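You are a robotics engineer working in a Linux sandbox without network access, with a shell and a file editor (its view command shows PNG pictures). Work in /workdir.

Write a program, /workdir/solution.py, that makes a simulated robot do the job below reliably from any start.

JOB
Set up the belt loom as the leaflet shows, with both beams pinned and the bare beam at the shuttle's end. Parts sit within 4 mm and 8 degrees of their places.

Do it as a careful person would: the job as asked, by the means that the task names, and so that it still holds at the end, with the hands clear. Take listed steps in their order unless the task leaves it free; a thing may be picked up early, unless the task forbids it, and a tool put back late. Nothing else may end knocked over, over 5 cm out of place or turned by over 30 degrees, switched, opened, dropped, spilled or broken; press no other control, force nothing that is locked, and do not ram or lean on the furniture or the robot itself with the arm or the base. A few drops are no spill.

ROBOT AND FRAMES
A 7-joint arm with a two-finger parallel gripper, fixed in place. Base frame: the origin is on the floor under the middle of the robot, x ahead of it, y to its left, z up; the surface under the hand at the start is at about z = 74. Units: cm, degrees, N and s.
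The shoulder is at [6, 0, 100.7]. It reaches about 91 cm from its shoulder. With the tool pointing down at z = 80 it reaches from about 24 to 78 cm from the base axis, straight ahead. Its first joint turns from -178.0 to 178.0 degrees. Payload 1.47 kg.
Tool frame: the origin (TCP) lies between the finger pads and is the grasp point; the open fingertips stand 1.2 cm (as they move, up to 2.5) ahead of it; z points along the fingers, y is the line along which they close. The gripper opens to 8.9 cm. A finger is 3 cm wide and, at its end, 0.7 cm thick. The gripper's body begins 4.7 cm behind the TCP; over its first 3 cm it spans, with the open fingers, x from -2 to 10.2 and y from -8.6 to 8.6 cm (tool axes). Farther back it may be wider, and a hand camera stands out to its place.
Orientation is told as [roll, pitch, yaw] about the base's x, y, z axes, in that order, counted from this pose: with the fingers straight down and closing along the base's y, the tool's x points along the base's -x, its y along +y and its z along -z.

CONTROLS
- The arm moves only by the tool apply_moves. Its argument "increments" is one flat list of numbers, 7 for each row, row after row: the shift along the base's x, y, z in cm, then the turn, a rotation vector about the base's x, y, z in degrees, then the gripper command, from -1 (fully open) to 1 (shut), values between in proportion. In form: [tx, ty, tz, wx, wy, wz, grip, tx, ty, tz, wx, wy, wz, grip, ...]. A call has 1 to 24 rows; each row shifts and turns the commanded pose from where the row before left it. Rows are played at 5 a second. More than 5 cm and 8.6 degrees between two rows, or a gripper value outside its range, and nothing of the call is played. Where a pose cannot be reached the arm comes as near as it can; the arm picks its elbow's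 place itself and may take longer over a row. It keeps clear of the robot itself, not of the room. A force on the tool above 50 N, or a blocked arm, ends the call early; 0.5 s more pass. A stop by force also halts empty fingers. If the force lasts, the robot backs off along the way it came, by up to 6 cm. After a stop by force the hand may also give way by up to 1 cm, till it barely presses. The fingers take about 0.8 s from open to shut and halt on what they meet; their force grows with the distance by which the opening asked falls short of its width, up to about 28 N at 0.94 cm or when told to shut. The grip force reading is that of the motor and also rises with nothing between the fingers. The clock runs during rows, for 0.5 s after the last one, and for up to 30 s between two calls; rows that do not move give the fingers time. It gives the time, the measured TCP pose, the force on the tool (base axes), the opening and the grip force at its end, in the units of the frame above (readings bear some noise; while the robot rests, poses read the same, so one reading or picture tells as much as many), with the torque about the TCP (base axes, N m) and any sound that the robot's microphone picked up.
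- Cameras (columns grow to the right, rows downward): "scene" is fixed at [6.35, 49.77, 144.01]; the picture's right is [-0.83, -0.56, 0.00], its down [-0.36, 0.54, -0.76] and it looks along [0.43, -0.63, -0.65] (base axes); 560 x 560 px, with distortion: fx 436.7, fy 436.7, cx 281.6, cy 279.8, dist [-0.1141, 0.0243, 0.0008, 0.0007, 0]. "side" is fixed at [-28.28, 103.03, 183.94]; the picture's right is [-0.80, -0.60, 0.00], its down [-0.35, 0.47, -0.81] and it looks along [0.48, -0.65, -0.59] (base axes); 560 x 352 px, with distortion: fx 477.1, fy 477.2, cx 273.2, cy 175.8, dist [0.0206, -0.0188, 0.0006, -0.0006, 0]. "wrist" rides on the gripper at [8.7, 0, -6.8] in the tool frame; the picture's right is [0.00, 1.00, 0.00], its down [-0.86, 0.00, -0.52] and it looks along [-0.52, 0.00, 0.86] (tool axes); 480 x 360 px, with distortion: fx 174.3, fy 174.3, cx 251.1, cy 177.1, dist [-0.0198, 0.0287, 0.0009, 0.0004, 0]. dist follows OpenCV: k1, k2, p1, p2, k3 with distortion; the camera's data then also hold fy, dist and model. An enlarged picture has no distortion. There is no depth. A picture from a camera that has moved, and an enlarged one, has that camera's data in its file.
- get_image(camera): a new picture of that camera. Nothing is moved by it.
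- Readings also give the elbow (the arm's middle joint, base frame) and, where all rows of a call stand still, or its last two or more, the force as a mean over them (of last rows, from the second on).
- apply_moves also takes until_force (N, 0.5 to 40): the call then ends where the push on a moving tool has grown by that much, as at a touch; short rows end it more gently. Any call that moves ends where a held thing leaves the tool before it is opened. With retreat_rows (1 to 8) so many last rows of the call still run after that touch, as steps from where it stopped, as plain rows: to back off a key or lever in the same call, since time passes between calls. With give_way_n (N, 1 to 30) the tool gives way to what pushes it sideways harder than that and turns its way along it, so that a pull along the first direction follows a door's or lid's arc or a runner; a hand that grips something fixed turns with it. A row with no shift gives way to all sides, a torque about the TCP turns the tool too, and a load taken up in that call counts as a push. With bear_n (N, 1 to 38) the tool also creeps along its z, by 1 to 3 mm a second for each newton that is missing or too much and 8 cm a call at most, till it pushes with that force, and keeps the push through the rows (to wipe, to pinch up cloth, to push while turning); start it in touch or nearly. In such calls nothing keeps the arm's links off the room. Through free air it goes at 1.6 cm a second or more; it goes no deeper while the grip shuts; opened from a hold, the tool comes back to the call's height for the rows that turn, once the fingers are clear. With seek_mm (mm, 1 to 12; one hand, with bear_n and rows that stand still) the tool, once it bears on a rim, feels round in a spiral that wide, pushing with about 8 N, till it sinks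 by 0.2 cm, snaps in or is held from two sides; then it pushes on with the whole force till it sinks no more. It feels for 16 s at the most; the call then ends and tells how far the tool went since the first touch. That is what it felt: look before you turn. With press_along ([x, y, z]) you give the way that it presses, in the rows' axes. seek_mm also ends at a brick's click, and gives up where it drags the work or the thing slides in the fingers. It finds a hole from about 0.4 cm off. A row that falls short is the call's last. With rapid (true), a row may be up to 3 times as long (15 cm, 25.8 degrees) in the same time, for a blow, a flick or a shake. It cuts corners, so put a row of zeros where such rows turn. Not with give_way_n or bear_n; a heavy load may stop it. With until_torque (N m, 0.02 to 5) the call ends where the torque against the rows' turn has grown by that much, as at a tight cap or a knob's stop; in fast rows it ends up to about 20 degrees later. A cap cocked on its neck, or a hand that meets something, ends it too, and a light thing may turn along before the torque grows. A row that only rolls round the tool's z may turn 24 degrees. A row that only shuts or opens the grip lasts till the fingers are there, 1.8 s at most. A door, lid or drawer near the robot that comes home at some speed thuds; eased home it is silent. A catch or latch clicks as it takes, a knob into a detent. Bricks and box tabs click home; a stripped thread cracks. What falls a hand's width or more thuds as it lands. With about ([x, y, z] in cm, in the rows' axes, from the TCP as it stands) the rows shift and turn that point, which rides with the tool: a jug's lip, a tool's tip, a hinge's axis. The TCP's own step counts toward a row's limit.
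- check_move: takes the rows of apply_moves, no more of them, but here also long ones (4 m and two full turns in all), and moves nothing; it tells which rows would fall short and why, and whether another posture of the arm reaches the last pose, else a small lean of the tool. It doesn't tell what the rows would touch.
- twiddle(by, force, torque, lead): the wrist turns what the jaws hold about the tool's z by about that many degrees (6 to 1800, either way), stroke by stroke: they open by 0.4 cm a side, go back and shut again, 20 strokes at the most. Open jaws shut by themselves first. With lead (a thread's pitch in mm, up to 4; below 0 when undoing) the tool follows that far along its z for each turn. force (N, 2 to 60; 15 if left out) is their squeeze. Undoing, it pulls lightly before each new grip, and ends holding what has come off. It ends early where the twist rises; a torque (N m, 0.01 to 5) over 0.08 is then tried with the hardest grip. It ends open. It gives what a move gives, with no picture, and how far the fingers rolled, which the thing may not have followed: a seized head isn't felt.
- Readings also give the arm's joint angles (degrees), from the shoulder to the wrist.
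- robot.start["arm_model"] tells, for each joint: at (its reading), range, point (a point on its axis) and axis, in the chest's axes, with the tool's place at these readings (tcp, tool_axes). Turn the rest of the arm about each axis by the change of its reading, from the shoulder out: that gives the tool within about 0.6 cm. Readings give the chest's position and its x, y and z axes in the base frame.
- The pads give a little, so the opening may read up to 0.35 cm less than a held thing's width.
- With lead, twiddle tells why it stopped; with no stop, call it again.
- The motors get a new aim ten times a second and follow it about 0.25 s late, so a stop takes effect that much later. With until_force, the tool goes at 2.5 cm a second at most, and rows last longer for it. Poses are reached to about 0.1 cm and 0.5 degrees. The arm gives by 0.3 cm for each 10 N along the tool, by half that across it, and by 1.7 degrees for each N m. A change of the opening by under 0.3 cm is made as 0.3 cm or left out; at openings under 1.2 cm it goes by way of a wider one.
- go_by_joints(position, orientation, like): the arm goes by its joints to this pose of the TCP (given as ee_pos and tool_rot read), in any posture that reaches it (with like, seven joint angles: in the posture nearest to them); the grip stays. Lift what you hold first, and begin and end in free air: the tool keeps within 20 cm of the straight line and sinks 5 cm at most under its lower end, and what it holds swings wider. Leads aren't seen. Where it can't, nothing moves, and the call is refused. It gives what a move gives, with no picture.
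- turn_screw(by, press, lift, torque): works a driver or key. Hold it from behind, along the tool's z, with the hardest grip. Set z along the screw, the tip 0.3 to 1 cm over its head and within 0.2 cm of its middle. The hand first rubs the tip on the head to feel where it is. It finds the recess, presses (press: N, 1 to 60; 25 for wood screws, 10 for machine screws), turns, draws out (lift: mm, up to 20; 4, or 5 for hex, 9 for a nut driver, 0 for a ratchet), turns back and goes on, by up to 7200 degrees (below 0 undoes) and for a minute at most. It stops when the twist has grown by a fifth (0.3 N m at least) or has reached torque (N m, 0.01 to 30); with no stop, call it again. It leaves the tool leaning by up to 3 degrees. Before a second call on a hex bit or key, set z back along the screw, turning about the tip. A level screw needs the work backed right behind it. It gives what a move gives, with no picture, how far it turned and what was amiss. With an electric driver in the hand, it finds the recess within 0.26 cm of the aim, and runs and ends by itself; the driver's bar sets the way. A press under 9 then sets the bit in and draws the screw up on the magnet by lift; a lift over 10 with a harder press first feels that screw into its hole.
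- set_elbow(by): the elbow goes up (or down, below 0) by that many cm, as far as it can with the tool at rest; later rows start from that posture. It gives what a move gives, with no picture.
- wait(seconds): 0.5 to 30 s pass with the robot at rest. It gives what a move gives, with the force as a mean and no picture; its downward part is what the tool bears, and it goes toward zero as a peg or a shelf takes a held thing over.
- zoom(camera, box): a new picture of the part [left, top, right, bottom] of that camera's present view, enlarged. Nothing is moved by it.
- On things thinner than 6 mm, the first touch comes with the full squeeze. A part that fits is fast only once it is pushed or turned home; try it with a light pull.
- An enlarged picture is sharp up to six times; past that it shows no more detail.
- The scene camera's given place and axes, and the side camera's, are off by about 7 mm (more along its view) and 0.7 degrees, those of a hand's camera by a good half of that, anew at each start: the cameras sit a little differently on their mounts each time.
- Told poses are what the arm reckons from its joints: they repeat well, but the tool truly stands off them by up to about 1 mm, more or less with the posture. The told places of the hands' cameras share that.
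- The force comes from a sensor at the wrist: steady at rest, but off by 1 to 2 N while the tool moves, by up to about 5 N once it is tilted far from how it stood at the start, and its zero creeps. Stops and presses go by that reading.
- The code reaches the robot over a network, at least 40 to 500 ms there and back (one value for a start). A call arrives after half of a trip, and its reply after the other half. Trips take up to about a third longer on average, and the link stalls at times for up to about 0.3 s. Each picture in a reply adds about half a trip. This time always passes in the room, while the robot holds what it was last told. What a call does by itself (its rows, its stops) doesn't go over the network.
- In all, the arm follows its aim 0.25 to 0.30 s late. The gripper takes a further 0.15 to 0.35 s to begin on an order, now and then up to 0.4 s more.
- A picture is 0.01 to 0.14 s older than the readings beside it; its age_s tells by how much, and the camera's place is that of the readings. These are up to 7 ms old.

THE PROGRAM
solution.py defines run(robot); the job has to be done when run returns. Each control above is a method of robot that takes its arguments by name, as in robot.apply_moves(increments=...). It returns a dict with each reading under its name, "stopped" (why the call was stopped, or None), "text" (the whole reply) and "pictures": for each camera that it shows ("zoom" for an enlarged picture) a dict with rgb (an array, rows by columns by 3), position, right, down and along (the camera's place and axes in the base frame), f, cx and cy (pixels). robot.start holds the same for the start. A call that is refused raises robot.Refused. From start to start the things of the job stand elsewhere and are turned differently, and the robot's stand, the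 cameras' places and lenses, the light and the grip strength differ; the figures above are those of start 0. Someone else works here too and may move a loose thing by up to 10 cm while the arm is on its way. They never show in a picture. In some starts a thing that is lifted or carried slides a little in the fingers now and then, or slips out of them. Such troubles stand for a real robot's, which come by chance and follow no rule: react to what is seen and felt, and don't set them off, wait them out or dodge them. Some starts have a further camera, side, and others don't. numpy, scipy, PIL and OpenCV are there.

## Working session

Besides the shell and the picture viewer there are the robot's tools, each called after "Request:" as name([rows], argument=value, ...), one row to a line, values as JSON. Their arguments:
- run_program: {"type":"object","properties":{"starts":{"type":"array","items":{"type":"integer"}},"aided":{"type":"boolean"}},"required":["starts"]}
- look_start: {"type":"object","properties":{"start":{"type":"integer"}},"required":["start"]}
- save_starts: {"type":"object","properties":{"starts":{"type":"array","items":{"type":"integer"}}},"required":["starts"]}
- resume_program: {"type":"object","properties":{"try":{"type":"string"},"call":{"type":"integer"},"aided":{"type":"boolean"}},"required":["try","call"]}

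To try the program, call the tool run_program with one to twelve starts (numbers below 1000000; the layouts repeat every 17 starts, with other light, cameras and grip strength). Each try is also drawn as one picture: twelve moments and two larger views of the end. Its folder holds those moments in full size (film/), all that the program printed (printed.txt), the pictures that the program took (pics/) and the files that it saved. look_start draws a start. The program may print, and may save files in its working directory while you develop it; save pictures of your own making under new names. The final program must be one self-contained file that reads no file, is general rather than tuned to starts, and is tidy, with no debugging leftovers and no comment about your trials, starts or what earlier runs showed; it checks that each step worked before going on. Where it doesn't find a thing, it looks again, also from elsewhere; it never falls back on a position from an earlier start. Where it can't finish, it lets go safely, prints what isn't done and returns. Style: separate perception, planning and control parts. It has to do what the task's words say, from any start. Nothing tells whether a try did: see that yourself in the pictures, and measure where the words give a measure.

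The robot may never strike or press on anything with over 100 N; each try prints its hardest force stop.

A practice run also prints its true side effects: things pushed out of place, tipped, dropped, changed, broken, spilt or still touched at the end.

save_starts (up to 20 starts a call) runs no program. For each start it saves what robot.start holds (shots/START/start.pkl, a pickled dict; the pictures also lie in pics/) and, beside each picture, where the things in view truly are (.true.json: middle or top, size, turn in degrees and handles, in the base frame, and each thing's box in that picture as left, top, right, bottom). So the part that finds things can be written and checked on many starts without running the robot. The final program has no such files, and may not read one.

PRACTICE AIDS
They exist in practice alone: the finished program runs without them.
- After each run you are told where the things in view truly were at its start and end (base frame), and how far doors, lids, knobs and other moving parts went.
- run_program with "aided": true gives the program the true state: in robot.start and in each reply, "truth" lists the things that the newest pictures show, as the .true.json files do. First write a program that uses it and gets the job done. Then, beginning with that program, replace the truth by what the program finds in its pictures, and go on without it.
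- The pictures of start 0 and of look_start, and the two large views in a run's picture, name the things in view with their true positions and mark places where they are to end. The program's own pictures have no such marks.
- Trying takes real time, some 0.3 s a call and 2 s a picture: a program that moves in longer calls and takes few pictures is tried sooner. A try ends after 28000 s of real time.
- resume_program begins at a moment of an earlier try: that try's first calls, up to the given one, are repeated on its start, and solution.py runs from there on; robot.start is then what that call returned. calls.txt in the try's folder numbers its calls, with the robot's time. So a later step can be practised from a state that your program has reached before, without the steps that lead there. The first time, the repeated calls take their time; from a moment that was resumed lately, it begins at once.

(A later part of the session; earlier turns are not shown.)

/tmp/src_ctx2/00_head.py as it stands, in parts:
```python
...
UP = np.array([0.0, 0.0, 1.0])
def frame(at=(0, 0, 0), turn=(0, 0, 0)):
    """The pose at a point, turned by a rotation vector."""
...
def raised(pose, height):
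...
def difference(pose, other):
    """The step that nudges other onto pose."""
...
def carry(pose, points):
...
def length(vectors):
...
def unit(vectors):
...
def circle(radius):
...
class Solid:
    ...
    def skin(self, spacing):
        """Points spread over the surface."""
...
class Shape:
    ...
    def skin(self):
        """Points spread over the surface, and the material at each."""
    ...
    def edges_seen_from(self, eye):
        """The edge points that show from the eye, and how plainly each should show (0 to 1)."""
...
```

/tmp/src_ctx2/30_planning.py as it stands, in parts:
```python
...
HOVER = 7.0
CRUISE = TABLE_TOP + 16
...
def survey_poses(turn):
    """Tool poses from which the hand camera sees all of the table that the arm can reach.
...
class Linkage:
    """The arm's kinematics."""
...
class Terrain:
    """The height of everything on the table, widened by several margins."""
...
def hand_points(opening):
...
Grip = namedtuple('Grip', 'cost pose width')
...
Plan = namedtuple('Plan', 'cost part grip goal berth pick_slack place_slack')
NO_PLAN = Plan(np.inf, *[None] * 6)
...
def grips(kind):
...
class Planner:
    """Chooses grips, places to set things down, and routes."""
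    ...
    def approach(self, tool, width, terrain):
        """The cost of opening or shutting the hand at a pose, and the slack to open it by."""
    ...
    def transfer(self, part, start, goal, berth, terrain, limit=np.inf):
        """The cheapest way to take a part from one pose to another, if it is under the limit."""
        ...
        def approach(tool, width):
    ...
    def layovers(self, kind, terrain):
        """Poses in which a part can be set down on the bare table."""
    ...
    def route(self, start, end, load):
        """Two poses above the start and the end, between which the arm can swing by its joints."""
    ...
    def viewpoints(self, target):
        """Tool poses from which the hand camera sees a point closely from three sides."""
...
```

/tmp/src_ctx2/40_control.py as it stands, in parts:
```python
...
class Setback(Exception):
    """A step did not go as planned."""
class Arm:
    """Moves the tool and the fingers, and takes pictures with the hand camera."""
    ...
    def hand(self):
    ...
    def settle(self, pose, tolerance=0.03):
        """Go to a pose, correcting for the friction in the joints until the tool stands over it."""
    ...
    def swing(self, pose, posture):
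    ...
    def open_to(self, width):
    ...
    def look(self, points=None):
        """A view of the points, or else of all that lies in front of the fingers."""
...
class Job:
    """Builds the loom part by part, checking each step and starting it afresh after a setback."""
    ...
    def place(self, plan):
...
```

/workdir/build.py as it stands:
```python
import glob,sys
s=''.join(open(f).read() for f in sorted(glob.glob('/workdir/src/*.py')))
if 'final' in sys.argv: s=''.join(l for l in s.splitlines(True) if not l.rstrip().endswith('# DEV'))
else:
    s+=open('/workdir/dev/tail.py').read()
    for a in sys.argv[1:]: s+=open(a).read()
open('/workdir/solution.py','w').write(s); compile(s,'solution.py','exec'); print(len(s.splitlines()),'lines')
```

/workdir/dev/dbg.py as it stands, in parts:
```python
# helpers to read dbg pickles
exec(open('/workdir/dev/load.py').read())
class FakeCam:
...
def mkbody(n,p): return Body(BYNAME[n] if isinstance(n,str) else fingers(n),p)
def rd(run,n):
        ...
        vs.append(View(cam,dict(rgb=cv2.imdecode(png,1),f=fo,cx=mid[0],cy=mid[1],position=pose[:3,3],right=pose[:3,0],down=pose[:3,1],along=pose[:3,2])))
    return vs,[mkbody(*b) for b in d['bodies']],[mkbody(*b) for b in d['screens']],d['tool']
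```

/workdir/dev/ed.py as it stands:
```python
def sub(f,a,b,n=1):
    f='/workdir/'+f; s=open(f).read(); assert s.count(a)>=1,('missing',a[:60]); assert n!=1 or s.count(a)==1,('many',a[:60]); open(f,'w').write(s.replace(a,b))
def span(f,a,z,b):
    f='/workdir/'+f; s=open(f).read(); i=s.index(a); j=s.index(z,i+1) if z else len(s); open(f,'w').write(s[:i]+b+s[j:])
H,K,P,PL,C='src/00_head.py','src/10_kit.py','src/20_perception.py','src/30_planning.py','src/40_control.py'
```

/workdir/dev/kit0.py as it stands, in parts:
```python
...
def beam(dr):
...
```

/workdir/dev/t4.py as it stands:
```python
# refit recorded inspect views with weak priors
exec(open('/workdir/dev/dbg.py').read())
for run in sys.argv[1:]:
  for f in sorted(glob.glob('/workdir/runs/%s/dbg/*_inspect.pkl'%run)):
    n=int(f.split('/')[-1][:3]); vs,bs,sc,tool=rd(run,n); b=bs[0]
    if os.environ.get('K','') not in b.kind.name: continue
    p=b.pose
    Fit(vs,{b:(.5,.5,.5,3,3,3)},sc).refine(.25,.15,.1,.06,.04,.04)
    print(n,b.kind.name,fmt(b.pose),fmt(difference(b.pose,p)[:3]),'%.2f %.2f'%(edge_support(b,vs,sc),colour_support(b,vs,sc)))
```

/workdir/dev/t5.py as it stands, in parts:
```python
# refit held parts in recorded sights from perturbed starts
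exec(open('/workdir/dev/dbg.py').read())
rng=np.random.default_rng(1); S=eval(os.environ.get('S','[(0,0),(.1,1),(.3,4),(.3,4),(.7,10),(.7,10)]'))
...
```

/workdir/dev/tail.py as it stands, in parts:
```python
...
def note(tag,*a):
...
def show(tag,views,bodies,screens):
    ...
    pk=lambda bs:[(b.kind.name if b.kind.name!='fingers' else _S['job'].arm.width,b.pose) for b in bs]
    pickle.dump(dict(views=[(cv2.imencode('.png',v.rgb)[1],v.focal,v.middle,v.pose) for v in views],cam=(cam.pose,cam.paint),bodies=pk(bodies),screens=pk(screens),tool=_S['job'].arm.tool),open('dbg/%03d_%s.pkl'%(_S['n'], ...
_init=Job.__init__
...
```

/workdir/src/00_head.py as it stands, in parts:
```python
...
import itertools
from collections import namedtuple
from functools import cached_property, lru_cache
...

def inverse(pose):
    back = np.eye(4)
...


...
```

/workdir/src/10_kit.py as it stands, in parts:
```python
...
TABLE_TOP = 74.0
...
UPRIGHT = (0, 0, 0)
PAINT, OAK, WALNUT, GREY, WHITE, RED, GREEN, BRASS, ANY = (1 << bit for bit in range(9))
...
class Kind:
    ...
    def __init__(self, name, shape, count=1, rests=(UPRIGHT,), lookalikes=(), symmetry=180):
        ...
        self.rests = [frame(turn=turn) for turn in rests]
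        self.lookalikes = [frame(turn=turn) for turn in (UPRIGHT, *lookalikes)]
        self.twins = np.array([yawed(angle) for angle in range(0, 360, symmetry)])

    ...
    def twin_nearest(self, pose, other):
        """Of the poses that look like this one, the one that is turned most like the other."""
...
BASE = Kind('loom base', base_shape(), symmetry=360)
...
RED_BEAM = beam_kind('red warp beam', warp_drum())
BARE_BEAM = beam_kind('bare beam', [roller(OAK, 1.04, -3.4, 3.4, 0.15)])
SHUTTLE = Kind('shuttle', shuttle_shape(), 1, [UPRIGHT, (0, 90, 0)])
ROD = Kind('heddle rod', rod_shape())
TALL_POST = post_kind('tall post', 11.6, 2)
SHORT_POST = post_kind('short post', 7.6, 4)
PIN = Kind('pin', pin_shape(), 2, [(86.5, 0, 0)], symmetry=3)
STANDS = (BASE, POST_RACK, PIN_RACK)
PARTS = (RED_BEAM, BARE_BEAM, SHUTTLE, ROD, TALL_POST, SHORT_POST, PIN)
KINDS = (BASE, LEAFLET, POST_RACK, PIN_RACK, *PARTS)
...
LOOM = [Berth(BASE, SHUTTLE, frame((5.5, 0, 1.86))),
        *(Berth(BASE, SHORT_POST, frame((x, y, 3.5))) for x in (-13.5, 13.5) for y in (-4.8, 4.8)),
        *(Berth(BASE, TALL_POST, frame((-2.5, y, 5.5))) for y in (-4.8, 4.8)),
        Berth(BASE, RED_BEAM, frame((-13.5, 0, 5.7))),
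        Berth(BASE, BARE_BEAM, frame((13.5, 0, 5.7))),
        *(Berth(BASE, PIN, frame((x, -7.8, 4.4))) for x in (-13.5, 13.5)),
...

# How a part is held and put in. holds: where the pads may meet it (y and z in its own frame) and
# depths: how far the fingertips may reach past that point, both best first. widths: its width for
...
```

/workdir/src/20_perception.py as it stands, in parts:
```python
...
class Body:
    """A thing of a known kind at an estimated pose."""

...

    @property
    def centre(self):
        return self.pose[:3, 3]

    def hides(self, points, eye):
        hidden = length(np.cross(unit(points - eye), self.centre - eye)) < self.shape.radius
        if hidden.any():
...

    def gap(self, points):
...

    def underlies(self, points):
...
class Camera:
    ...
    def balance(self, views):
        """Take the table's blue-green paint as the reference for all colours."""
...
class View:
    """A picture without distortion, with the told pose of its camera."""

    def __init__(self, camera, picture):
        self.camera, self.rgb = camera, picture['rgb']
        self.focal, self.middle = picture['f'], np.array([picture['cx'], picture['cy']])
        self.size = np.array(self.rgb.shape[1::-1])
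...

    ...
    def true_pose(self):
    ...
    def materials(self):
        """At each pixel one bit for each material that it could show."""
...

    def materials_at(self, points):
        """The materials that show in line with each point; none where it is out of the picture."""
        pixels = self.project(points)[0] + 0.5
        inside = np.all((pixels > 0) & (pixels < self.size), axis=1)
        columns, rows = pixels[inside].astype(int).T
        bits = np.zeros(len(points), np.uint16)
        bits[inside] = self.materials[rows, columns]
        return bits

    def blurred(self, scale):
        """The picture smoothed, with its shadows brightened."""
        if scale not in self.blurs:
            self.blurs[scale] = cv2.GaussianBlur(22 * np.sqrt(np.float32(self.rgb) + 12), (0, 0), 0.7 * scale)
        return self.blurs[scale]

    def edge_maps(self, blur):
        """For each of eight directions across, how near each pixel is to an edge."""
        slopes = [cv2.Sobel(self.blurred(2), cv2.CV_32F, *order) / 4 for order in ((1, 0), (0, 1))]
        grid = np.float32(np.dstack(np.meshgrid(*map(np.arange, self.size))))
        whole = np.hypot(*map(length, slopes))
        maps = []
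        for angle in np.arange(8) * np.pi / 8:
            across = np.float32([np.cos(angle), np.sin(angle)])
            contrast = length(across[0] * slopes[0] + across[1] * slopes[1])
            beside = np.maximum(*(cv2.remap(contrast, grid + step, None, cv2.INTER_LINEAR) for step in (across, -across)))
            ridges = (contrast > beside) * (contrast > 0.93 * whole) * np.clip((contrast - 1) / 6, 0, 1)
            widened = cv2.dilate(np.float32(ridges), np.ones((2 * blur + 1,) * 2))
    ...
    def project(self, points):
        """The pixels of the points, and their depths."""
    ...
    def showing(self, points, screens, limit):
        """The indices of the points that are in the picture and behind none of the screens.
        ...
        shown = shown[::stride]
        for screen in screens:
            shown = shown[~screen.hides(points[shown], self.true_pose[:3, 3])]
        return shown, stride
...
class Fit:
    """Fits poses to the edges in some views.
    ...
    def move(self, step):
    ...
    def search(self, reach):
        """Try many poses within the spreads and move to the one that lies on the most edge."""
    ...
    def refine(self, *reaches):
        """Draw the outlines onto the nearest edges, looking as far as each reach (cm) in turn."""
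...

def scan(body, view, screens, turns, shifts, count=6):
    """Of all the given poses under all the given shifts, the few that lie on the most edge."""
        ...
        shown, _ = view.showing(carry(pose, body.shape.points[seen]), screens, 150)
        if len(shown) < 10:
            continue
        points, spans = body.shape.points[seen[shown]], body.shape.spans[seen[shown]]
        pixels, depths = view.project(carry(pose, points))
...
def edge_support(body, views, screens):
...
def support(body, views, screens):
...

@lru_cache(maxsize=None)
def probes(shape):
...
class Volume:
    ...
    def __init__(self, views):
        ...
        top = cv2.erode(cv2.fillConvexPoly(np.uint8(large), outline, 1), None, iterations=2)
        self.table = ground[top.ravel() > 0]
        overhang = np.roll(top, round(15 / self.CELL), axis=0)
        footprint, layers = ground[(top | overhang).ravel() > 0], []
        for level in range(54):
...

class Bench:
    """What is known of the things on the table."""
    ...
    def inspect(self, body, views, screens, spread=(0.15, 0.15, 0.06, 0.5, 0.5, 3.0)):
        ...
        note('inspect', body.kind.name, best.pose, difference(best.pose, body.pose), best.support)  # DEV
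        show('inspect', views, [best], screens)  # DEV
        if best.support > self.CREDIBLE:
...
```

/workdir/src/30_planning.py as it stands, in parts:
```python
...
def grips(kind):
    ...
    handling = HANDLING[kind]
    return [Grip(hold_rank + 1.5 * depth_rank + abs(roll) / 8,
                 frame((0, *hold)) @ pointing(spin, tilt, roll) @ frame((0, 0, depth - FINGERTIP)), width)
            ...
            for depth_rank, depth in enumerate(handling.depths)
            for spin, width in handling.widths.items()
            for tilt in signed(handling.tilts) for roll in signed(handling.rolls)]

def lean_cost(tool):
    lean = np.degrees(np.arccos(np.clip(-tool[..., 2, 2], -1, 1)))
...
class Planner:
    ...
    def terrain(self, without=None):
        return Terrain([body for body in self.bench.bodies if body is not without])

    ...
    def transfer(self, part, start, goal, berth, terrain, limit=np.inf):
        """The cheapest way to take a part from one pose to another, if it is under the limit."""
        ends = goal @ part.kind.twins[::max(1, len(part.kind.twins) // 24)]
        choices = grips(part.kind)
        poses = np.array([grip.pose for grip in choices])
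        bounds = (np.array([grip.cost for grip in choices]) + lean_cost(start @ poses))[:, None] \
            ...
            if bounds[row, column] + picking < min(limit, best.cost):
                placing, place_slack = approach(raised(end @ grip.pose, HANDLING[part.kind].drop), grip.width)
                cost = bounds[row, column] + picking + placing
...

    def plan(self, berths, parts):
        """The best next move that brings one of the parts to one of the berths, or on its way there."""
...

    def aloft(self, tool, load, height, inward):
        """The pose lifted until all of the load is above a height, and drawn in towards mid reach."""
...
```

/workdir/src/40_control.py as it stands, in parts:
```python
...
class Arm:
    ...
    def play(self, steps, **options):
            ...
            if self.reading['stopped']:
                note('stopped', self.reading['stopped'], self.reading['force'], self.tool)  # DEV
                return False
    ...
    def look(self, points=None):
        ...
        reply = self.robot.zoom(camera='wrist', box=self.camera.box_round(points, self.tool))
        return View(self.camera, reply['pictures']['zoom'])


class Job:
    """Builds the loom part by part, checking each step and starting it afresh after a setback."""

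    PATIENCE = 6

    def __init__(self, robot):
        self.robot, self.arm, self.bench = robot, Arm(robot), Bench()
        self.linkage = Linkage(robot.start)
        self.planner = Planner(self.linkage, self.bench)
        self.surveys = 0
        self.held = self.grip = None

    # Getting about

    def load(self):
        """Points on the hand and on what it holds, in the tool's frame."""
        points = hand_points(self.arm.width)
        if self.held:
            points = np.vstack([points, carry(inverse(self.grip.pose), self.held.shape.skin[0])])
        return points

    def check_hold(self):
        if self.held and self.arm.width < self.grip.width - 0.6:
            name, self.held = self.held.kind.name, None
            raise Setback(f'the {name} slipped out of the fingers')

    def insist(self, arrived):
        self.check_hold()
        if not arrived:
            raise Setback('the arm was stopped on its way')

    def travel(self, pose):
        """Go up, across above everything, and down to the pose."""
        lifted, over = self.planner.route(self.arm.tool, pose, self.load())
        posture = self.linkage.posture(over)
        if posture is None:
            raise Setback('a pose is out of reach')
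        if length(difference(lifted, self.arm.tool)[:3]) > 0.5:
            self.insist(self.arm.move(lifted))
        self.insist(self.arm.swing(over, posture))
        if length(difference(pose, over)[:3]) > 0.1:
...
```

```bash
cd /workdir && cat > /tmp/e.py <<'E'
exec(open('dev/ed.py').read())
# ---- kit
span(K,"# How a part is held and put in.","@lru_cache",'''# How a part is held and put in, with the best choices first.
#   holds: where the pads may meet it (y and z in its own frame).
#   depths: how far the fingertips may reach past that point.
#   widths: its widths, each with the turns of the hand about the part's z that span it.
#   tilts, rolls: how the hand may lean about and across the closing line.
#   entry: how far above its seat it first meets the loom.
Handling = namedtuple('Handling', 'holds depths widths tilts rolls entry')
SLIGHT_TILTS = (0, 8, 16, 24, 32)
ALL_TILTS = (0, 10, 20, 30, 45, 60, 75, 90)
ACROSS = (90, 270)


def along(*places):
    return [(y, 0) for y in places]


def post_handling(top):
    return Handling([(0, top - 2.8), (0, top - 1.9), (0, top - 1.1)], (1.3, 0.6, -0.2),
                    {2.48: ACROSS, 2.2: (0, 180)}, ALL_TILTS, (0,), 1.6)


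def beam_handling(width):
    return Handling(along(0, 1.8, -1.8), (0.85, 0.3), {width: ACROSS}, SLIGHT_TILTS, (0, 12, 45), 2.8)


HANDLING = {
    SHUTTLE: Handling(along(0, 1.5, -1.5, 3, -3), (0.45, 0.1), {2.8: ACROSS}, SLIGHT_TILTS, (0,), 0.6),
    SHORT_POST: post_handling(3.8),
    TALL_POST: post_handling(5.8),
    RED_BEAM: beam_handling(2.24),
    BARE_BEAM: beam_handling(2.08),
    PIN: Handling([(0, 3.4)], (0.8, 0.2, -0.6), {1.6: range(0, 360, 15)}, ALL_TILTS, (0,), 6.8),
    ROD: Handling(along(0, 1.5, -1.5), (0.55, 0.3, 0.05), {1.44: ACROSS}, SLIGHT_TILTS, (0,), 2.5)}


''')
sub(K,"STANDS = (","POSTS = (TALL_POST, SHORT_POST)\nBEAMS = (RED_BEAM, BARE_BEAM)\nSTANDS = (")
sub(K,"PARTS = (RED_BEAM, BARE_BEAM, SHUTTLE, ROD, TALL_POST, SHORT_POST, PIN)","PARTS = (*BEAMS, SHUTTLE, ROD, *POSTS, PIN)")
sub(H,"def inverse(pose):",'''def apart(pose, other):
    """How far apart two poses are, with ten degrees counted as one centimetre."""
    return length(difference(pose, other) * (1, 1, 1, 0.1, 0.1, 0.1))


def inverse(pose):''')
# ---- perception
sub(P,"""    def hides(self, points, eye):
        hidden = length(np.cross(unit(points - eye), self.centre - eye)) < self.shape.radius""","""    @property
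    def corners(self):
        return carry(self.pose, self.shape.corners)

    def hides(self, points, eye):
        hidden = length(np.cross(unit(points - eye), self.centre - eye)) < self.shape.radius""")
sub(P,'''with the told pose of its camera."""

    def __init__(self, camera, picture):
        self.camera, self.rgb = camera, picture['rgb']
''','''with the told pose of its camera and what rode in front of it."""

    def __init__(self, camera, picture, screens=()):
        self.camera, self.rgb, self.screens = camera, picture['rgb'], list(screens)
''')
sub(P,"        for screen in screens:\n            shown = shown[~","        for screen in (*self.screens, *screens):\n            shown = shown[~")
span(P,"    def materials_at(self","    def blurred",'''    def materials_at(self, points):
        """The materials that show in line with each point; none where it is out of the picture."""
        return self.sample(self.materials, points)

    def sample(self, image, points):
        pixels = self.project(points)[0] + 0.5
        inside = np.all((pixels > 0) & (pixels < self.size), axis=1)
        columns, rows = pixels[inside].astype(int).T
        values = np.zeros(len(points), image.dtype)
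        values[inside] = image[rows, columns]
        return values

    def silhouette(self, bodies):
        mask = np.zeros(self.rgb.shape[:2], np.uint8)
        for body in bodies:
            for solid in body.shape.solids:
                pixels = np.clip(self.project(carry(body.pose, solid.corners))[0], -3e4, 3e4)
                cv2.fillConvexPoly(mask, cv2.convexHull(np.int32(pixels)), 1)
        return mask

    def ignore(self, body):
        """Leave out the part of the picture that shows a carried body."""
        self.screens.append(body)
        self.materials[cv2.dilate(self.silhouette([body]), np.ones((15, 15))) > 0] = 0

''')
span(P,"class Bench:",None,'''def fit_held(part, view, hand):
    """Fit a part between the fingers, where it may have slid. Tells whether it was made out."""
    pads = hand.pose @ frame((0, 0, 1.5))

    def fitted(pose, slide):
        body = Body(part.kind, pose)
        spread = spread_about(pads, body, (slide, 0.1, slide, 0.7, 10 * slide, 0.7))
        Fit([view], {body: spread}).refine(0.25, 0.15, 0.08, 0.04, 0.04)
        body.support = edge_support(body, [view], [])
        return body

    unmoved = fitted(part.pose, 0.08)
    for slide, twists in ((1.0, np.linspace(-8, 8, 13)), (2.6, np.linspace(-50, 50, 55))):
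        steps = np.arange(-slide, slide, 0.1)
        shifts = np.array(list(itertools.product(steps, [0], steps))) @ pads[:3, :3].T
        turns = [pads @ frame(turn=(0, twist, 0)) @ inverse(pads) @ unmoved.pose for twist in twists]
        best = max((fitted(pose, 0.4) for pose in scan(part.shape, view, turns, shifts)),
                   key=lambda body: body.support, default=unmoved)
        note('held', difference(inverse(hand.pose) @ unmoved.pose, inverse(hand.pose) @ part.pose), unmoved.support, difference(inverse(hand.pose) @ best.pose, inverse(hand.pose) @ part.pose)[::2], best.support)  # DEV
        best = best if best.support > unmoved.support + 0.02 else unmoved
        if best.support > 0.6 and length(best.centre - part.centre) < 0.3:
            break
    if best.support > 0.45:
        part.pose = best.pose
    return best.support > 0.45


class Bench:
    """What is known of the things on the table."""

    CREDIBLE = 0.36

    def __init__(self):
        self.bodies = []
        self.table = self.paint = np.zeros((0, 3))

    def all(self, *kinds):
        return [body for body in self.bodies if body.kind in kinds]

    def besides(self, body):
        return [other for other in self.bodies if other is not body]

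    def missing(self):
        return [kind for kind in KINDS if len(self.all(kind)) < kind.count]

    @property
    def base(self):
        return self.all(BASE)[0]

    def seat(self, berth, like):
        """The pose of a part in a berth of the loom, turned most like a given pose."""
        return berth.kind.twin_nearest(self.base.pose @ berth.pose, like)

    def occupant(self, berth):
        """The part that sits properly in a berth of the loom. A beam may be rolled: its pin rights it."""
        for body in self.all(berth.kind) if self.all(BASE) else []:
            offset = difference(inverse(self.seat(berth, body.pose)) @ body.pose, np.eye(4))
            roll = {RED_BEAM: 20, BARE_BEAM: 20, ROD: np.inf}.get(body.kind, 6)
            if length(offset[:3]) < 0.34 and length(offset[3:] / (6, roll, 6)) < 1:
                return body
        return None

    def fitted(self):
        return [part for part in map(self.occupant, LOOM) if part]

    def open_berths(self):
        return [berth for berth in LOOM if not self.occupant(berth)]

    def calibrate(self, views):
        """Fit the camera's seat on its mount to the base. Tells whether the base was found."""
        camera = views[0].camera
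        if not self.all(BASE):
            camera.balance(views)
        found = self.all(BASE) or find(BASE, 1, Volume(views).guesses(BASE, []), views, [])
        for base in found:
            base.pose = levelled(base)
            Fit(views, {base: (1, 1, 0.01, 0.01, 0.01, 3), camera: (0.4, 0.4, 1, 0.4, 0.4, 0.4)},
                self.bodies).refine(2, 1.5, 1, 0.7, 0.5, 0.3, 0.2, 0.1, 0.05)
            base.support = support(base, views, self.bodies)
            note('calibrate', camera.pose, base.pose, base.support)  # DEV
        return any(base.support > 0.5 for base in found)

    def survey(self, views):
        """Keep the things that are still where they were, and search for the others."""
        volume, fitted = Volume(views), self.fitted()
        self.table, self.paint = volume.table, volume.paint
        for body in self.bodies:
            if body not in fitted and body.kind is not BASE:
                Fit(views, {body: RESTING}, self.bodies).refine(0.25, 0.12, 0.06)
        note('kept', [(body.kind.name[:5], support(body, views, self.bodies)) for body in self.bodies])  # DEV
        self.bodies = [body for body in self.bodies
                       if support(body, views, self.bodies) > (0.42 if body in fitted else 0.58)]
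        for body in self.bodies:
            volume.explain(body)
        for guess in (volume.guesses, volume.leaning_guesses):
            for kind in self.missing():
                count = kind.count - len(self.all(kind))
                for body in find(kind, count, guess(kind, self.all(*STANDS)), views, self.bodies):
                    note('found', kind.name, body.pose, body.support)  # DEV
                    if body.support > self.CREDIBLE:
                        self.bodies.append(body)
                        volume.explain(body)

    def stranger_near(self, point, view):
        """Whether something now hides table that was bare, close to the point."""
        known = cv2.dilate(view.silhouette(self.bodies + view.screens), np.ones((19, 19)))
        things = (view.materials & (OAK | WALNUT | GREY | RED) > 0) & (known == 0)
        things = cv2.morphologyEx(np.uint8(things), cv2.MORPH_OPEN, np.ones((7, 7)))
        area = view.sample(things, self.paint[length((self.paint - point)[:, :2]) < 14]).sum() * Volume.CELL ** 2
        note('stranger', area)  # DEV
        return area > 4

    def inspect(self, part, poses, views, spread=(0.2, 0.2, 0.06, 0.5, 0.5, 4.0)):
        """Fit a part afresh to close views, from each of the poses. Tells whether it is there."""
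        best = best_fit(part.kind, poses, views, self.besides(part), spread)
        edges = edge_support(best, views, self.besides(part))
        note('inspect', part.kind.name, best.pose, difference(best.pose, part.pose), best.support, edges)  # DEV
        show('inspect', views, [best], self.besides(part))  # DEV
        there = best.support > self.CREDIBLE and edges > 0.5
        if there:
            part.pose = best.pose
        return there

    def inspect_seated(self, part, berth, views):
        """The same for a part that should be in a berth."""
        seat = self.seat(berth, part.pose)
        rolls = (0, -9, 9, -18, 18) if part.kind in BEAMS else (0,)
        play = {SHUTTLE: (0.1, 0.1, 0.06, 1, 1, 1), ROD: (0.2, 0.2, 0.06, 0.5, 0.5, 2),
                **dict.fromkeys(BEAMS, (0.08, 0.2, 0.06, 0.5, 4, 0.7))}.get(part.kind, (0.08, 0.08, 0.08, 1, 1, 2))
        spread = spread_about(seat, Body(part.kind, seat), play)
        return self.inspect(part, [*(seat @ frame(turn=(0, roll, 0)) for roll in rolls), part.pose], views, spread)

    def refit_base(self, views, screens=()):
        """Fit the base afresh, together with the parts in it. Tells whether it is there."""
        base, fitted = self.base, self.fitted()
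        screens, before = [*self.bodies, *screens], base.pose
        fit = Fit(views, {base: (0.15, 0.15, 0.08, 0.04, 0.04, 0.2)}, screens,
                  [part for part in fitted if part.kind in (SHUTTLE, *POSTS)])
        fit.priors = [levelled(base)]
        fit.search(0.5).refine(0.2, 0.1, 0.05, 0.05)
        for part in set(fitted) - set(fit.riders):
            part.pose = base.pose @ inverse(before) @ part.pose
        note('base', difference(base.pose, before), support(base, views, screens))  # DEV
        return support(base, views, screens) > 0.42
''')
span(P,"def scan(","        if len(shown) < 10",'''def scan(shape, view, turns, shifts, count=6):
    """Of all the given poses under all the given shifts, the few that lie on the most edge."""
    maps, found = view.edge_maps(2), []
    for pose in turns:
        seen, plainness = shape.edges_seen_from(carry(inverse(pose), view.true_pose[:3, 3]))
        shown, _ = view.showing(carry(pose, shape.points[seen]), [], 150)
''')
sub(P,"body.shape.points[seen[shown]], body.shape.spans[seen[shown]]","shape.points[seen[shown]], shape.spans[seen[shown]]")
sub(P,"        self.table = ground[top.ravel() > 0]\n","""        self.table = ground[top.ravel() > 0]
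        self.paint = ground[cv2.erode(np.uint8(painted).reshape(top.shape) & top, None).ravel() > 0]
""")
# ---- planning
sub(PL,"""    return [Grip(hold_rank + 1.5 * depth_rank + abs(roll) / 8,""","""    return [Grip(hold_rank + 1.5 * depth_rank + 4 * width_rank + abs(roll) / 8,""")
sub(PL,"for spin, width in handling.widths.items()","for width_rank, (width, spins) in enumerate(handling.widths.items()) for spin in spins")
sub(PL,"return Terrain([body for body in self.bench.bodies if body is not without])","return Terrain(self.bench.besides(without))")
sub(PL,"approach(raised(end @ grip.pose, HANDLING[part.kind].drop), grip.width)","approach(raised(end @ grip.pose, release_height(berth)), grip.width)")
sub(PL,"""        ends = goal @ part.kind.twins[::max(1, len(part.kind.twins) // 24)]
        choices = grips(part.kind)
""","""        ends, choices = alike(part.kind, goal), grips(part.kind)
""")
sub(PL,"def lean_cost(tool):",'''def alike(kind, pose):
    return pose @ kind.twins[::max(1, len(kind.twins) // 24)]


def release_height(berth):
    """A pin is let go just short of its seat, as pressing on the beam's end would tip the beam."""
    return 0.45 if berth and berth.kind is PIN else 0.0


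def lean_cost(tool):''')
span(PL,"    def plan(self","    def aloft",'''    def fitting(self, parts, berths):
        """The best move that brings one of the parts to one of the berths, or on its way there."""
        best = NO_PLAN
        terrains = {part: self.terrain(part) for part in parts}
        for part, berth in itertools.product(parts, berths):
            plan = self.transfer(part, part.pose, self.bench.base.pose @ berth.pose, berth,
                                 terrains[part], best.cost)
            best = plan if plan.cost < best.cost else best
        total, detour = best.cost, 16
        for part, berth in itertools.product(parts, berths):
            for layover in self.layovers(part.kind, terrains[part]) if total > detour else ():
                first = self.transfer(part, part.pose, layover, None, terrains[part], total - detour)
                if first.cost < np.inf:
                    second = self.transfer(part, layover, self.bench.base.pose @ berth.pose, berth,
                                           terrains[part], total - detour - first.cost)
                    if second.cost < np.inf:
                        best, total = first, detour + first.cost + second.cost
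        return best

    def clearing(self, parts):
        """The best move that takes the first of the parts that can be got at to a bare place."""
        best = NO_PLAN
        for part in parts:
            terrain = self.terrain(part)
            for layover in self.layovers(part.kind, self.terrain()):
                plan = self.transfer(part, part.pose, layover, None, terrain, best.cost)
                best = plan if plan.cost < best.cost else best
            if best is not NO_PLAN:
                break
        return best

    def due_berths(self):
        """The open berths of the leaflet's earliest step that is not done."""
        berths = self.bench.open_berths()
        return [berth for berth in berths if berth.kind is berths[0].kind]

    def next_move(self):
        """Fit a part that is due; but first take off what lies loose on the loom or is in the way."""
        berths, fitted = self.due_berths(), self.bench.fitted()
        loose = [part for part in self.bench.all(*PARTS) if part not in fitted]
        strays = [part for part in loose if self.bench.base.underlies(part.corners).any()]
        due = [part for part in strays or loose if part.kind is berths[0].kind]
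        plan = self.fitting(due, berths)
        if plan is NO_PLAN and (due or strays):
            places = np.array([part.centre for part in due]
                              + [self.bench.seat(berth, np.eye(4))[:3, 3] for berth in berths])
            gaps = {part: part.gap(places).min() for part in loose if part not in due}
            neighbours = sorted((part for part in gaps if gaps[part] < 8), key=gaps.get)
            plan = self.clearing(strays + neighbours + due)
        return plan

    def onward(self, part, grip):
        """Where best to take a part that is already held: to a berth, else to a bare place."""
        terrain = self.terrain()
        berths = [(self.bench.seat(berth, part.pose), berth) for berth in self.due_berths()
                  if berth.kind is part.kind]
        for goals in (berths, ((pose, None) for pose in self.layovers(part.kind, terrain))):
            best = NO_PLAN
            for goal, berth in goals:
                for end in alike(part.kind, goal):
                    tool = raised(end @ grip.pose, release_height(berth))
                    if lean_cost(tool) < best.cost:
                        cost, slack = self.approach(tool, grip.width, terrain)
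                        if cost + lean_cost(tool) < best.cost:
                            best = Plan(cost + lean_cost(tool), part, grip, end, berth, None, slack)
            if best is not NO_PLAN:
                break
        return best

''')
E
python3 /tmp/e.py
```

```text
(no output)
```

```bash
cd /workdir && cat > /tmp/e.py <<'E'
exec(open('dev/ed.py').read())
sub(C,"return View(self.camera, reply['pictures']['zoom'])","return View(self.camera, reply['pictures']['zoom'], [self.hand])")
span(C,"class Job:",None,'''class Job:
    """Builds the loom part by part, checking each step and looking round afresh after a setback."""

    PATIENCE = 12

    def __init__(self, robot):
        self.arm, self.bench, self.linkage = Arm(robot), Bench(), Linkage(robot.start)
        self.planner = Planner(self.linkage, self.bench)
        self.surveys = 0
        self.calibrated = self.just_surveyed = False
        self.held = self.grip = None

    # Getting about

    def carried(self):
        """The held part, at its present pose."""
        self.held.pose = self.arm.tool @ inverse(self.grip.pose)
        return self.held

    def load(self):
        """Points on the hand and on what it holds, in the tool's frame."""
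        points = hand_points(self.arm.width)
        if self.held:
            points = np.vstack([points, carry(inverse(self.grip.pose), self.held.shape.skin[0])])
        return points

    def check_hold(self):
        if self.held and self.arm.width < self.grip.width - 0.6:
            name, self.held = self.held.kind.name, None
            raise Setback(f'the {name} slipped out of the fingers')

    def insist(self, arrived):
        self.check_hold()
        if not arrived:
            raise Setback('the arm was stopped on its way')

    def cross(self, pose):
        """Go up, and across above everything to a place over the pose."""
        lifted, over = self.planner.route(self.arm.tool, pose, self.load())
        posture = self.linkage.posture(over)
        if posture is None:
            raise Setback('a pose is out of reach')
        if apart(lifted, self.arm.tool) > 0.5:
            self.insist(self.arm.move(lifted))
        self.insist(self.arm.swing(over, posture))

    def rise(self):
        self.arm.move(raised(self.arm.tool, np.clip(CRUISE + 5 - self.arm.tool[2, 3], 0, HOVER)), 1.5)

    # Looking

    def look_at(self, *bodies):
        return self.arm.look(np.vstack([body.corners for body in bodies]))

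    def views_from(self, poses, points=None):
        if not self.held:
            self.arm.open_to(self.arm.full_opening)
        views = []
        for pose in poses:
            self.cross(pose)
            if apart(pose, self.arm.tool) > 1:
                self.insist(self.arm.move(pose))
            views.append(self.arm.look(points))
            if self.held:
                views[-1].ignore(Body(self.held.kind, self.carried().pose))
        return views

    def loom_views(self):
        base = self.bench.base
        return self.views_from(self.planner.viewpoints(base.centre + 3 * UP),
                               np.vstack([base.corners, base.corners + 6 * UP]))

    def survey(self):
        """Look over the whole table, and again from elsewhere while a part is missing."""
        for _ in range(3):
            views = self.views_from(survey_poses(self.surveys))
            self.surveys += 1
            if self.calibrated or self.bench.calibrate(views):
                self.bench.survey(views, self.held)
            show('survey', views, self.bench.bodies, [])  # DEV
            if self.bench.all(BASE) and not self.calibrated:
                self.calibrated = self.bench.calibrate(self.loom_views() + views)
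            if self.calibrated and not set(self.bench.missing(self.held)) & {BASE, *PARTS}:
                break
        if not self.bench.all(BASE):
            raise Setback('the base was not found')
        self.just_surveyed = True

    def approach(self, pose, height):
        """Go to a height over the pose, if a look from above shows nothing new round it."""
        self.cross(raised(pose, height))
        surveyed, self.just_surveyed = self.just_surveyed, False
        if not surveyed:
            spot = pose[:3, 3] * (1 - UP) + TABLE_TOP * UP
            view = self.arm.look(spot + np.c_[circle(14), np.zeros(24)])
            if self.held:
                view.ignore(self.carried())
            if self.bench.stranger_near(spot, view):
                show('stranger', [view], self.bench.bodies, [])  # DEV
                raise Setback('something on the table has been moved')
        self.insist(self.arm.move(raised(pose, height), 2.0))

    # Picking

    def close_in(self, plan):
        """Come down over the part, looking on the way. Gives the pose to grip it at, if the plan holds."""
        part, grip = plan.part, plan.grip
        planned = part.pose @ grip.pose
        tips = carry(planned, hand_points(self.arm.width))[:, 2].min()
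        above = min(part.corners[:, 2].max() + 0.8 - tips, HOVER - 1)
        for height, options in ((above, {'pace': 1.5}), (0.5, {'pace': 0.5, 'until_force': 5})):
            if not self.bench.inspect(part, part.pose @ part.kind.lookalikes, [self.look_at(part)]):
                self.bench.bodies.remove(part)
                raise Setback(f'the {part.kind.name} is not where it was seen')
            part.pose = part.kind.twin_nearest(part.pose, planned @ inverse(grip.pose))
            tool = part.pose @ grip.pose
            if apart(tool, planned) > 1.2 or part in self.bench.fitted():
                return None
            self.insist(self.arm.move(raised(tool, height), **options))
        return tool

    def pick(self, plan):
        """Take up the plan's part. Tells whether it did; if not, the part lies otherwise than it seemed."""
        part, grip = plan.part, plan.grip
        self.arm.open_to(grip.width + plan.pick_slack)
        self.approach(part.pose @ grip.pose, HOVER)
        tool = self.close_in(plan)
        if tool is None:
            self.rise()
            return False
        self.arm.settle(raised(tool, 0.5), 0.08)
        if not self.arm.move(tool, 0.15, until_force=4):
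            self.arm.move(raised(self.arm.tool, 0.08))
        note('at pick', difference(self.arm.tool, tool)[:3], self.arm.reading['force'])  # DEV
        self.arm.open_to(0)
        note('shut', self.arm.reading['width'], self.arm.reading['force'])  # DEV
        if abs(self.arm.width - grip.width) > 0.4:
            self.arm.open_to(max(self.arm.width, grip.width) + plan.pick_slack)
            self.bench.bodies.remove(part)
            raise Setback(f'the fingers did not get the {part.kind.name}')
        self.bench.bodies.remove(part)
        miss = (inverse(tool) @ self.arm.tool)[:3, 3]
        self.held, self.grip = part, grip._replace(pose=grip.pose @ frame(miss * (1, 0, 1)))
        self.insist(self.arm.move(raised(self.arm.tool, 3.5), 0.7))
        return True

    # Placing

    def beam_under(self, pin_seat):
        return min(((self.bench.occupant(berth), berth) for berth in LOOM if berth.kind in BEAMS),
                   key=lambda pair: length(self.bench.seat(pair[1], pin_seat)[:3, 3] - pin_seat[:3, 3]))

    def sight(self, plan):
        """Fit the loom and the held part in the same views.

        Gives two poses of the tool: the one over which the part enters, and the one that seats it.
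        """
        part, goal = self.carried(), plan.goal
        views = [self.arm.look(np.vstack([part.corners + UP, part.corners - 2 * UP]))]
        if not fit_held(part, views[0], self.arm.hand):
            show('sight', views, self.bench.bodies + [part], [])  # DEV
            raise Setback(f'the {part.kind.name} cannot be made out between the fingers')
        self.grip = self.grip._replace(pose=inverse(part.pose) @ self.arm.tool)
        offset = np.zeros(3)
        if plan.berth:
            views.append(self.look_at(self.bench.base))
            if not self.bench.refit_base(views, [part]):
                raise Setback('the base is no longer where it was')
            goal = self.bench.seat(plan.berth, goal)
        if plan.berth and part.kind is PIN:
            beam, berth = self.beam_under(goal)
            if not beam or not self.bench.inspect_seated(beam, berth, views, [part]):
                raise Setback('a beam is out of its slots')
            offset = min((carry(beam.pose, np.array([0, y, 1.2])) - goal[:3, 3] for y in (-7.8, 7.8)), key=length)
        show('sight', views, self.bench.bodies + [part], [])  # DEV
        note('sight', difference(part.pose, goal), offset)  # DEV
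        return frame(offset * (1 - UP)) @ goal @ self.grip.pose, goal @ self.grip.pose

    def beam_tipped(self, plan):
        """Whether the pin has pushed the beam's end down instead of entering its hole."""
        beam, berth = self.beam_under(plan.goal)
        return not self.bench.inspect_seated(beam, berth, [self.look_at(beam)], [self.carried()])

    def insert(self, plan, entering):
        """Lower the held part into its berth, sighting afresh and shifting a little after each miss."""
        arm, entry, release = self.arm, HANDLING[self.held.kind].entry, release_height(plan.berth)
        for shift in (0, 0, 0.12, -0.12, 0.24, -0.24):
            self.insist(arm.move(raised(entering, entry + 0.8), 0.7))
            entering, seated = (frame(shift * unit(arm.tool[:3, 0] * (1 - UP))) @ pose for pose in self.sight(plan))
            arm.settle(raised(entering, entry + 0.25))
            going = arm.move(raised(entering, entry - 0.35), 0.12, until_force=8)
            note('entered', going, difference(arm.tool, entering)[:3], arm.reading['force'])  # DEV
            if going and self.held.kind is PIN:
                going = not self.beam_tipped(plan) and arm.move(raised(seated, entry - 1.5), 0.2, until_force=8)
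            if going:
                arm.move(raised(seated, release or -0.15), 0.25, until_force=6)
            self.check_hold()
            note('lowered', difference(arm.tool, seated)[:3], arm.reading['force'], arm.reading['torque'])  # DEV
            if arm.tool[2, 3] - seated[2, 3] < release + min(entry / 2, 0.6):
                return
        raise Setback(f'the {self.held.kind.name} does not go in')

    def let_go(self, slack):
        self.bench.bodies.append(self.carried())
        self.held = None
        self.arm.open_to(self.grip.width + slack)
        self.arm.move(raised(self.arm.tool, HOVER), 1.5)

    def check(self, plan):
        part = plan.part
        views = [self.look_at(part)]
        if plan.berth:
            views.append(self.look_at(self.bench.base))
            seen = self.bench.refit_base(views) and self.bench.inspect_seated(part, plan.berth, views)
        else:
            seen = self.bench.inspect(part, [plan.goal, part.pose], views)
        note('check', inverse(self.bench.base.pose) @ part.pose)  # DEV
        if not seen:
            self.bench.bodies.remove(part)
            raise Setback(f'the {part.kind.name} is not where it was put')

    def place(self, plan):
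        """Put the held part in its place, unless it has slid so far that a new plan is needed."""
        planned = plan.goal @ self.grip.pose
        self.approach(planned, 3.5 + (HANDLING[self.held.kind].entry if plan.berth else 0))
        entering, seated = self.sight(plan)
        if apart(seated, planned) > 0.6:
            return
        if plan.berth:
            self.insert(plan, entering)
        else:
            self.insist(self.arm.move(raised(seated, 0.6), 0.5, until_force=6))
            self.arm.move(raised(seated, -0.3), 0.12, until_force=3)
        self.let_go(plan.place_slack)
        self.check(plan)

    # The whole job

    def step(self):
        plan = self.planner.onward(self.carried(), self.grip) if self.held else self.planner.next_move()
        if plan is NO_PLAN:
            raise Setback(f'no way was found to fit the {self.planner.due_berths()[0].kind.name}')
        note('==== plan', plan.part.kind.name, plan.cost, plan.part.pose @ plan.grip.pose, plan.goal @ plan.grip.pose, plan.pick_slack, plan.place_slack, bool(plan.berth))  # DEV
        if self.held or self.pick(plan):
            self.place(plan)

    def confirm(self):
        """Look at the finished loom from three sides. Tells whether every part is in its place."""
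        views = self.loom_views()
        if not self.bench.refit_base(views):
            raise Setback('the base is no longer where it was')
        for berth in LOOM:
            part = self.bench.occupant(berth)
            if part and not self.bench.inspect_seated(part, berth, views):
                self.bench.bodies.remove(part)
                raise Setback(f'a {part.kind.name} is out of its place')
            note('final', berth.kind.name, part and difference(inverse(self.bench.seat(berth, part.pose)) @ part.pose, np.eye(4)))  # DEV
        return not self.bench.open_berths()

    def work(self):
        unsure, best, tries = True, 0, 0
        while tries < self.PATIENCE:
            try:
                if unsure:
                    self.rise()
                    self.survey()
                    unsure = False
                if self.held or self.bench.open_berths():
                    self.step()
                elif self.confirm():
                    return
            except Setback as setback:
                note('SETBACK', setback)  # DEV
                unsure = True
            done = len(self.bench.fitted())
            best, tries = max(best, done), 0 if done > best else tries + 1


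def run(robot):
    Job(robot).work()
''')
sub(K,"self.lookalikes = [frame(turn=turn) for turn in (UPRIGHT, *lookalikes)]","self.lookalikes = np.array([frame(turn=turn) for turn in (UPRIGHT, *lookalikes)])")
sub(P,"""    def missing(self):
        return [kind for kind in KINDS if len(self.all(kind)) < kind.count]
""","""    def missing(self, held):
        \"\"\"How many things of each kind are neither known on the table nor held.\"\"\"
        return Counter({kind: kind.count for kind in KINDS}) - Counter(
            body.kind for body in (*self.bodies, held) if body)
""")
sub(H,"import namedtuple","import Counter, namedtuple")
sub(P,"def survey(self, views):","def survey(self, views, held):")
sub(P,"""            for kind in self.missing():
                count = kind.count - len(self.all(kind))
""","""            for kind, count in self.missing(held).items():
""")
sub(P,"def inspect(self, part, poses, views, spread","def inspect(self, part, poses, views, screens=(), spread")
sub(P,"""        best = best_fit(part.kind, poses, views, self.besides(part), spread)
        edges = edge_support(best, views, self.besides(part))
""","""        screens = [*self.besides(part), *screens]
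        best = best_fit(part.kind, poses, views, screens, spread)
        edges = edge_support(best, views, screens)
""")
sub(P,"[best], self.besides(part))  # DEV","[best], screens)  # DEV")
sub(P,"def inspect_seated(self, part, berth, views):","def inspect_seated(self, part, berth, views, screens=()):")
sub(P,"        return self.inspect(part, [*(seat @ frame(turn=(0, roll, 0)) for roll in rolls), part.pose], views, spread)","        poses = [*(seat @ frame(turn=(0, roll, 0)) for roll in rolls), part.pose]\n        return self.inspect(part, poses, views, screens, spread)")
sub('dev/tail.py',"v.focal,v.middle,v.pose) for v in views],","v.focal,v.middle,v.pose) for v in views],vs=[pk(v.screens) for v in views],")
sub('dev/tail.py',"cv2.imencode('.png',v.rgb)","cv2.imencode('.jpg',v.rgb,[1,97,cv2.IMWRITE_JPEG_SAMPLING_FACTOR,cv2.IMWRITE_JPEG_SAMPLING_FACTOR_444])")
sub('dev/dbg.py',"    return vs,","    for v,s in zip(vs,d.get('vs',[])): v.screens=[mkbody(*b) for b in s]\n    return vs,")
sub('dev/load.py',"BYNAME=","def show(*a): pass\nBYNAME=")
sub(C,"note('stopped', self.reading['stopped'], self.reading['force'], self.tool)","note('stopped', self.reading['stopped'][8:60], self.reading['force'], self.tool)")
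E
python3 /tmp/e.py; df -h /workdir | tail -1; du -sh runs/007*; cat > dev/x1.py <<'E'
LOOM[:]=LOOM[1:2]+LOOM[5:6]
_ins=Job.insert
def ins(self,plan,entering):
    arm=self.arm; entry=1.6
    for d in [(0,0),(.08,0),(-.08,0),(0,.08),(.15,0),(0,-.15),(-.25,0)]:
        arm.move(raised(entering,entry+.8),.7); entering,seated=self.sight(plan)
        e=entering@frame((*d,0)); arm.settle(raised(e,entry+.2)); note('EXP',d)
        for k in range(9):
            arm.play([np.array([0,0,-.1,0,0,0]),np.zeros(6),np.zeros(6),np.zeros(6)]); R=entering[:3,:3].T
            note('X',R@difference(arm.tool,raised(entering,entry))[:3],R@arm.reading['force'],R@arm.reading['torque'])
            if arm.reading['force'][2]>12: break
    _ins(self,plan,entering)
Job.insert=ins
E
python3 build.py dev/x1.py
```

```text
/dev/vda        252G  1.9G   80G   3% /
68M	runs/007_start0
75M	runs/007_start26
1814 lines
```

Request:
run_program(starts=[0], aided=true)

```text
start 0: the program ran to its end; ended at 400 s after 321 calls; force stops 0; side effects: none; picture: runs/008_start0/film.png
truly, at the start (base frame, cm): loom base middle [48.2, -12.5, 75.3], turned 174.0 degrees; short post middle [43.8, 20.3, 77.8], turned 157.0 degrees; short post middle [69.0, 25.5, 77.8], turned -108.0 degrees; short post middle [69.9, -2.7, 77.8], turned 130.0 degrees; short post middle [62.6, 26.9, 77.8], turned 83.0 degrees; tall post middle [61.3, 10.0, 80.8], turned -90.0 degrees; tall post middle [61.3, 4.0, 80.8], turned -90.0 degrees; red warp beam middle [55.1, -31.5, 75.2], turned -93.0 degrees; bare beam middle [67.0, -37.6, 75.2], turned -90.0 degrees; heddle rod middle [42.6, -47.4, 77.9], turned -75.0 degrees; brass pin middle [40.8, -52.0, 78.9], turned -75.0 degrees; brass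 pin middle [46.6, -50.4, 78.9], turned -75.0 degrees; weaving shuttle middle [40.2, 10.5, 75.2], turned -103.0 degrees; pin rack middle [43.0, -48.8, 75.8], turned -75.0 degrees
truly, at the end (base frame, cm): loom base middle [48.2, -12.5, 75.3], turned 174.0 degrees; short post middle [43.8, 20.3, 77.8], turned 157.0 degrees; short post middle [69.0, 25.5, 77.8], turned -108.0 degrees; short post middle [69.9, -2.7, 77.8], turned 130.0 degrees; short post middle [62.1, -9.2, 78.8], turned -6.0 degrees; tall post middle [61.3, 10.0, 80.8], turned -90.0 degrees; tall post middle [51.2, -8.0, 80.8], turned -6.0 degrees; red warp beam middle [55.1, -31.5, 75.2], turned -93.0 degrees; bare beam middle [67.0, -37.6, 75.2], turned -90.0 degrees; heddle rod middle [42.6, -47.4, 77.9], turned -75.0 degrees; brass pin middle [40.8, -52.0, 78.9], turned -75.0 degrees; brass pin middle [46.6, -50.4, 78.9], turned -75.0 degrees; weaving shuttle middle [40.2, 10.5, 75.2], turned -103.0 degrees; pin rack middle [43.0, -48.8, 75.8], turned -75.0 degrees; post rack middle [58.3, 10.0, 75.3], turned -90.0 degrees; leaflet middle [83.7, 0.5, 87.3], turned -92.0 degrees
```

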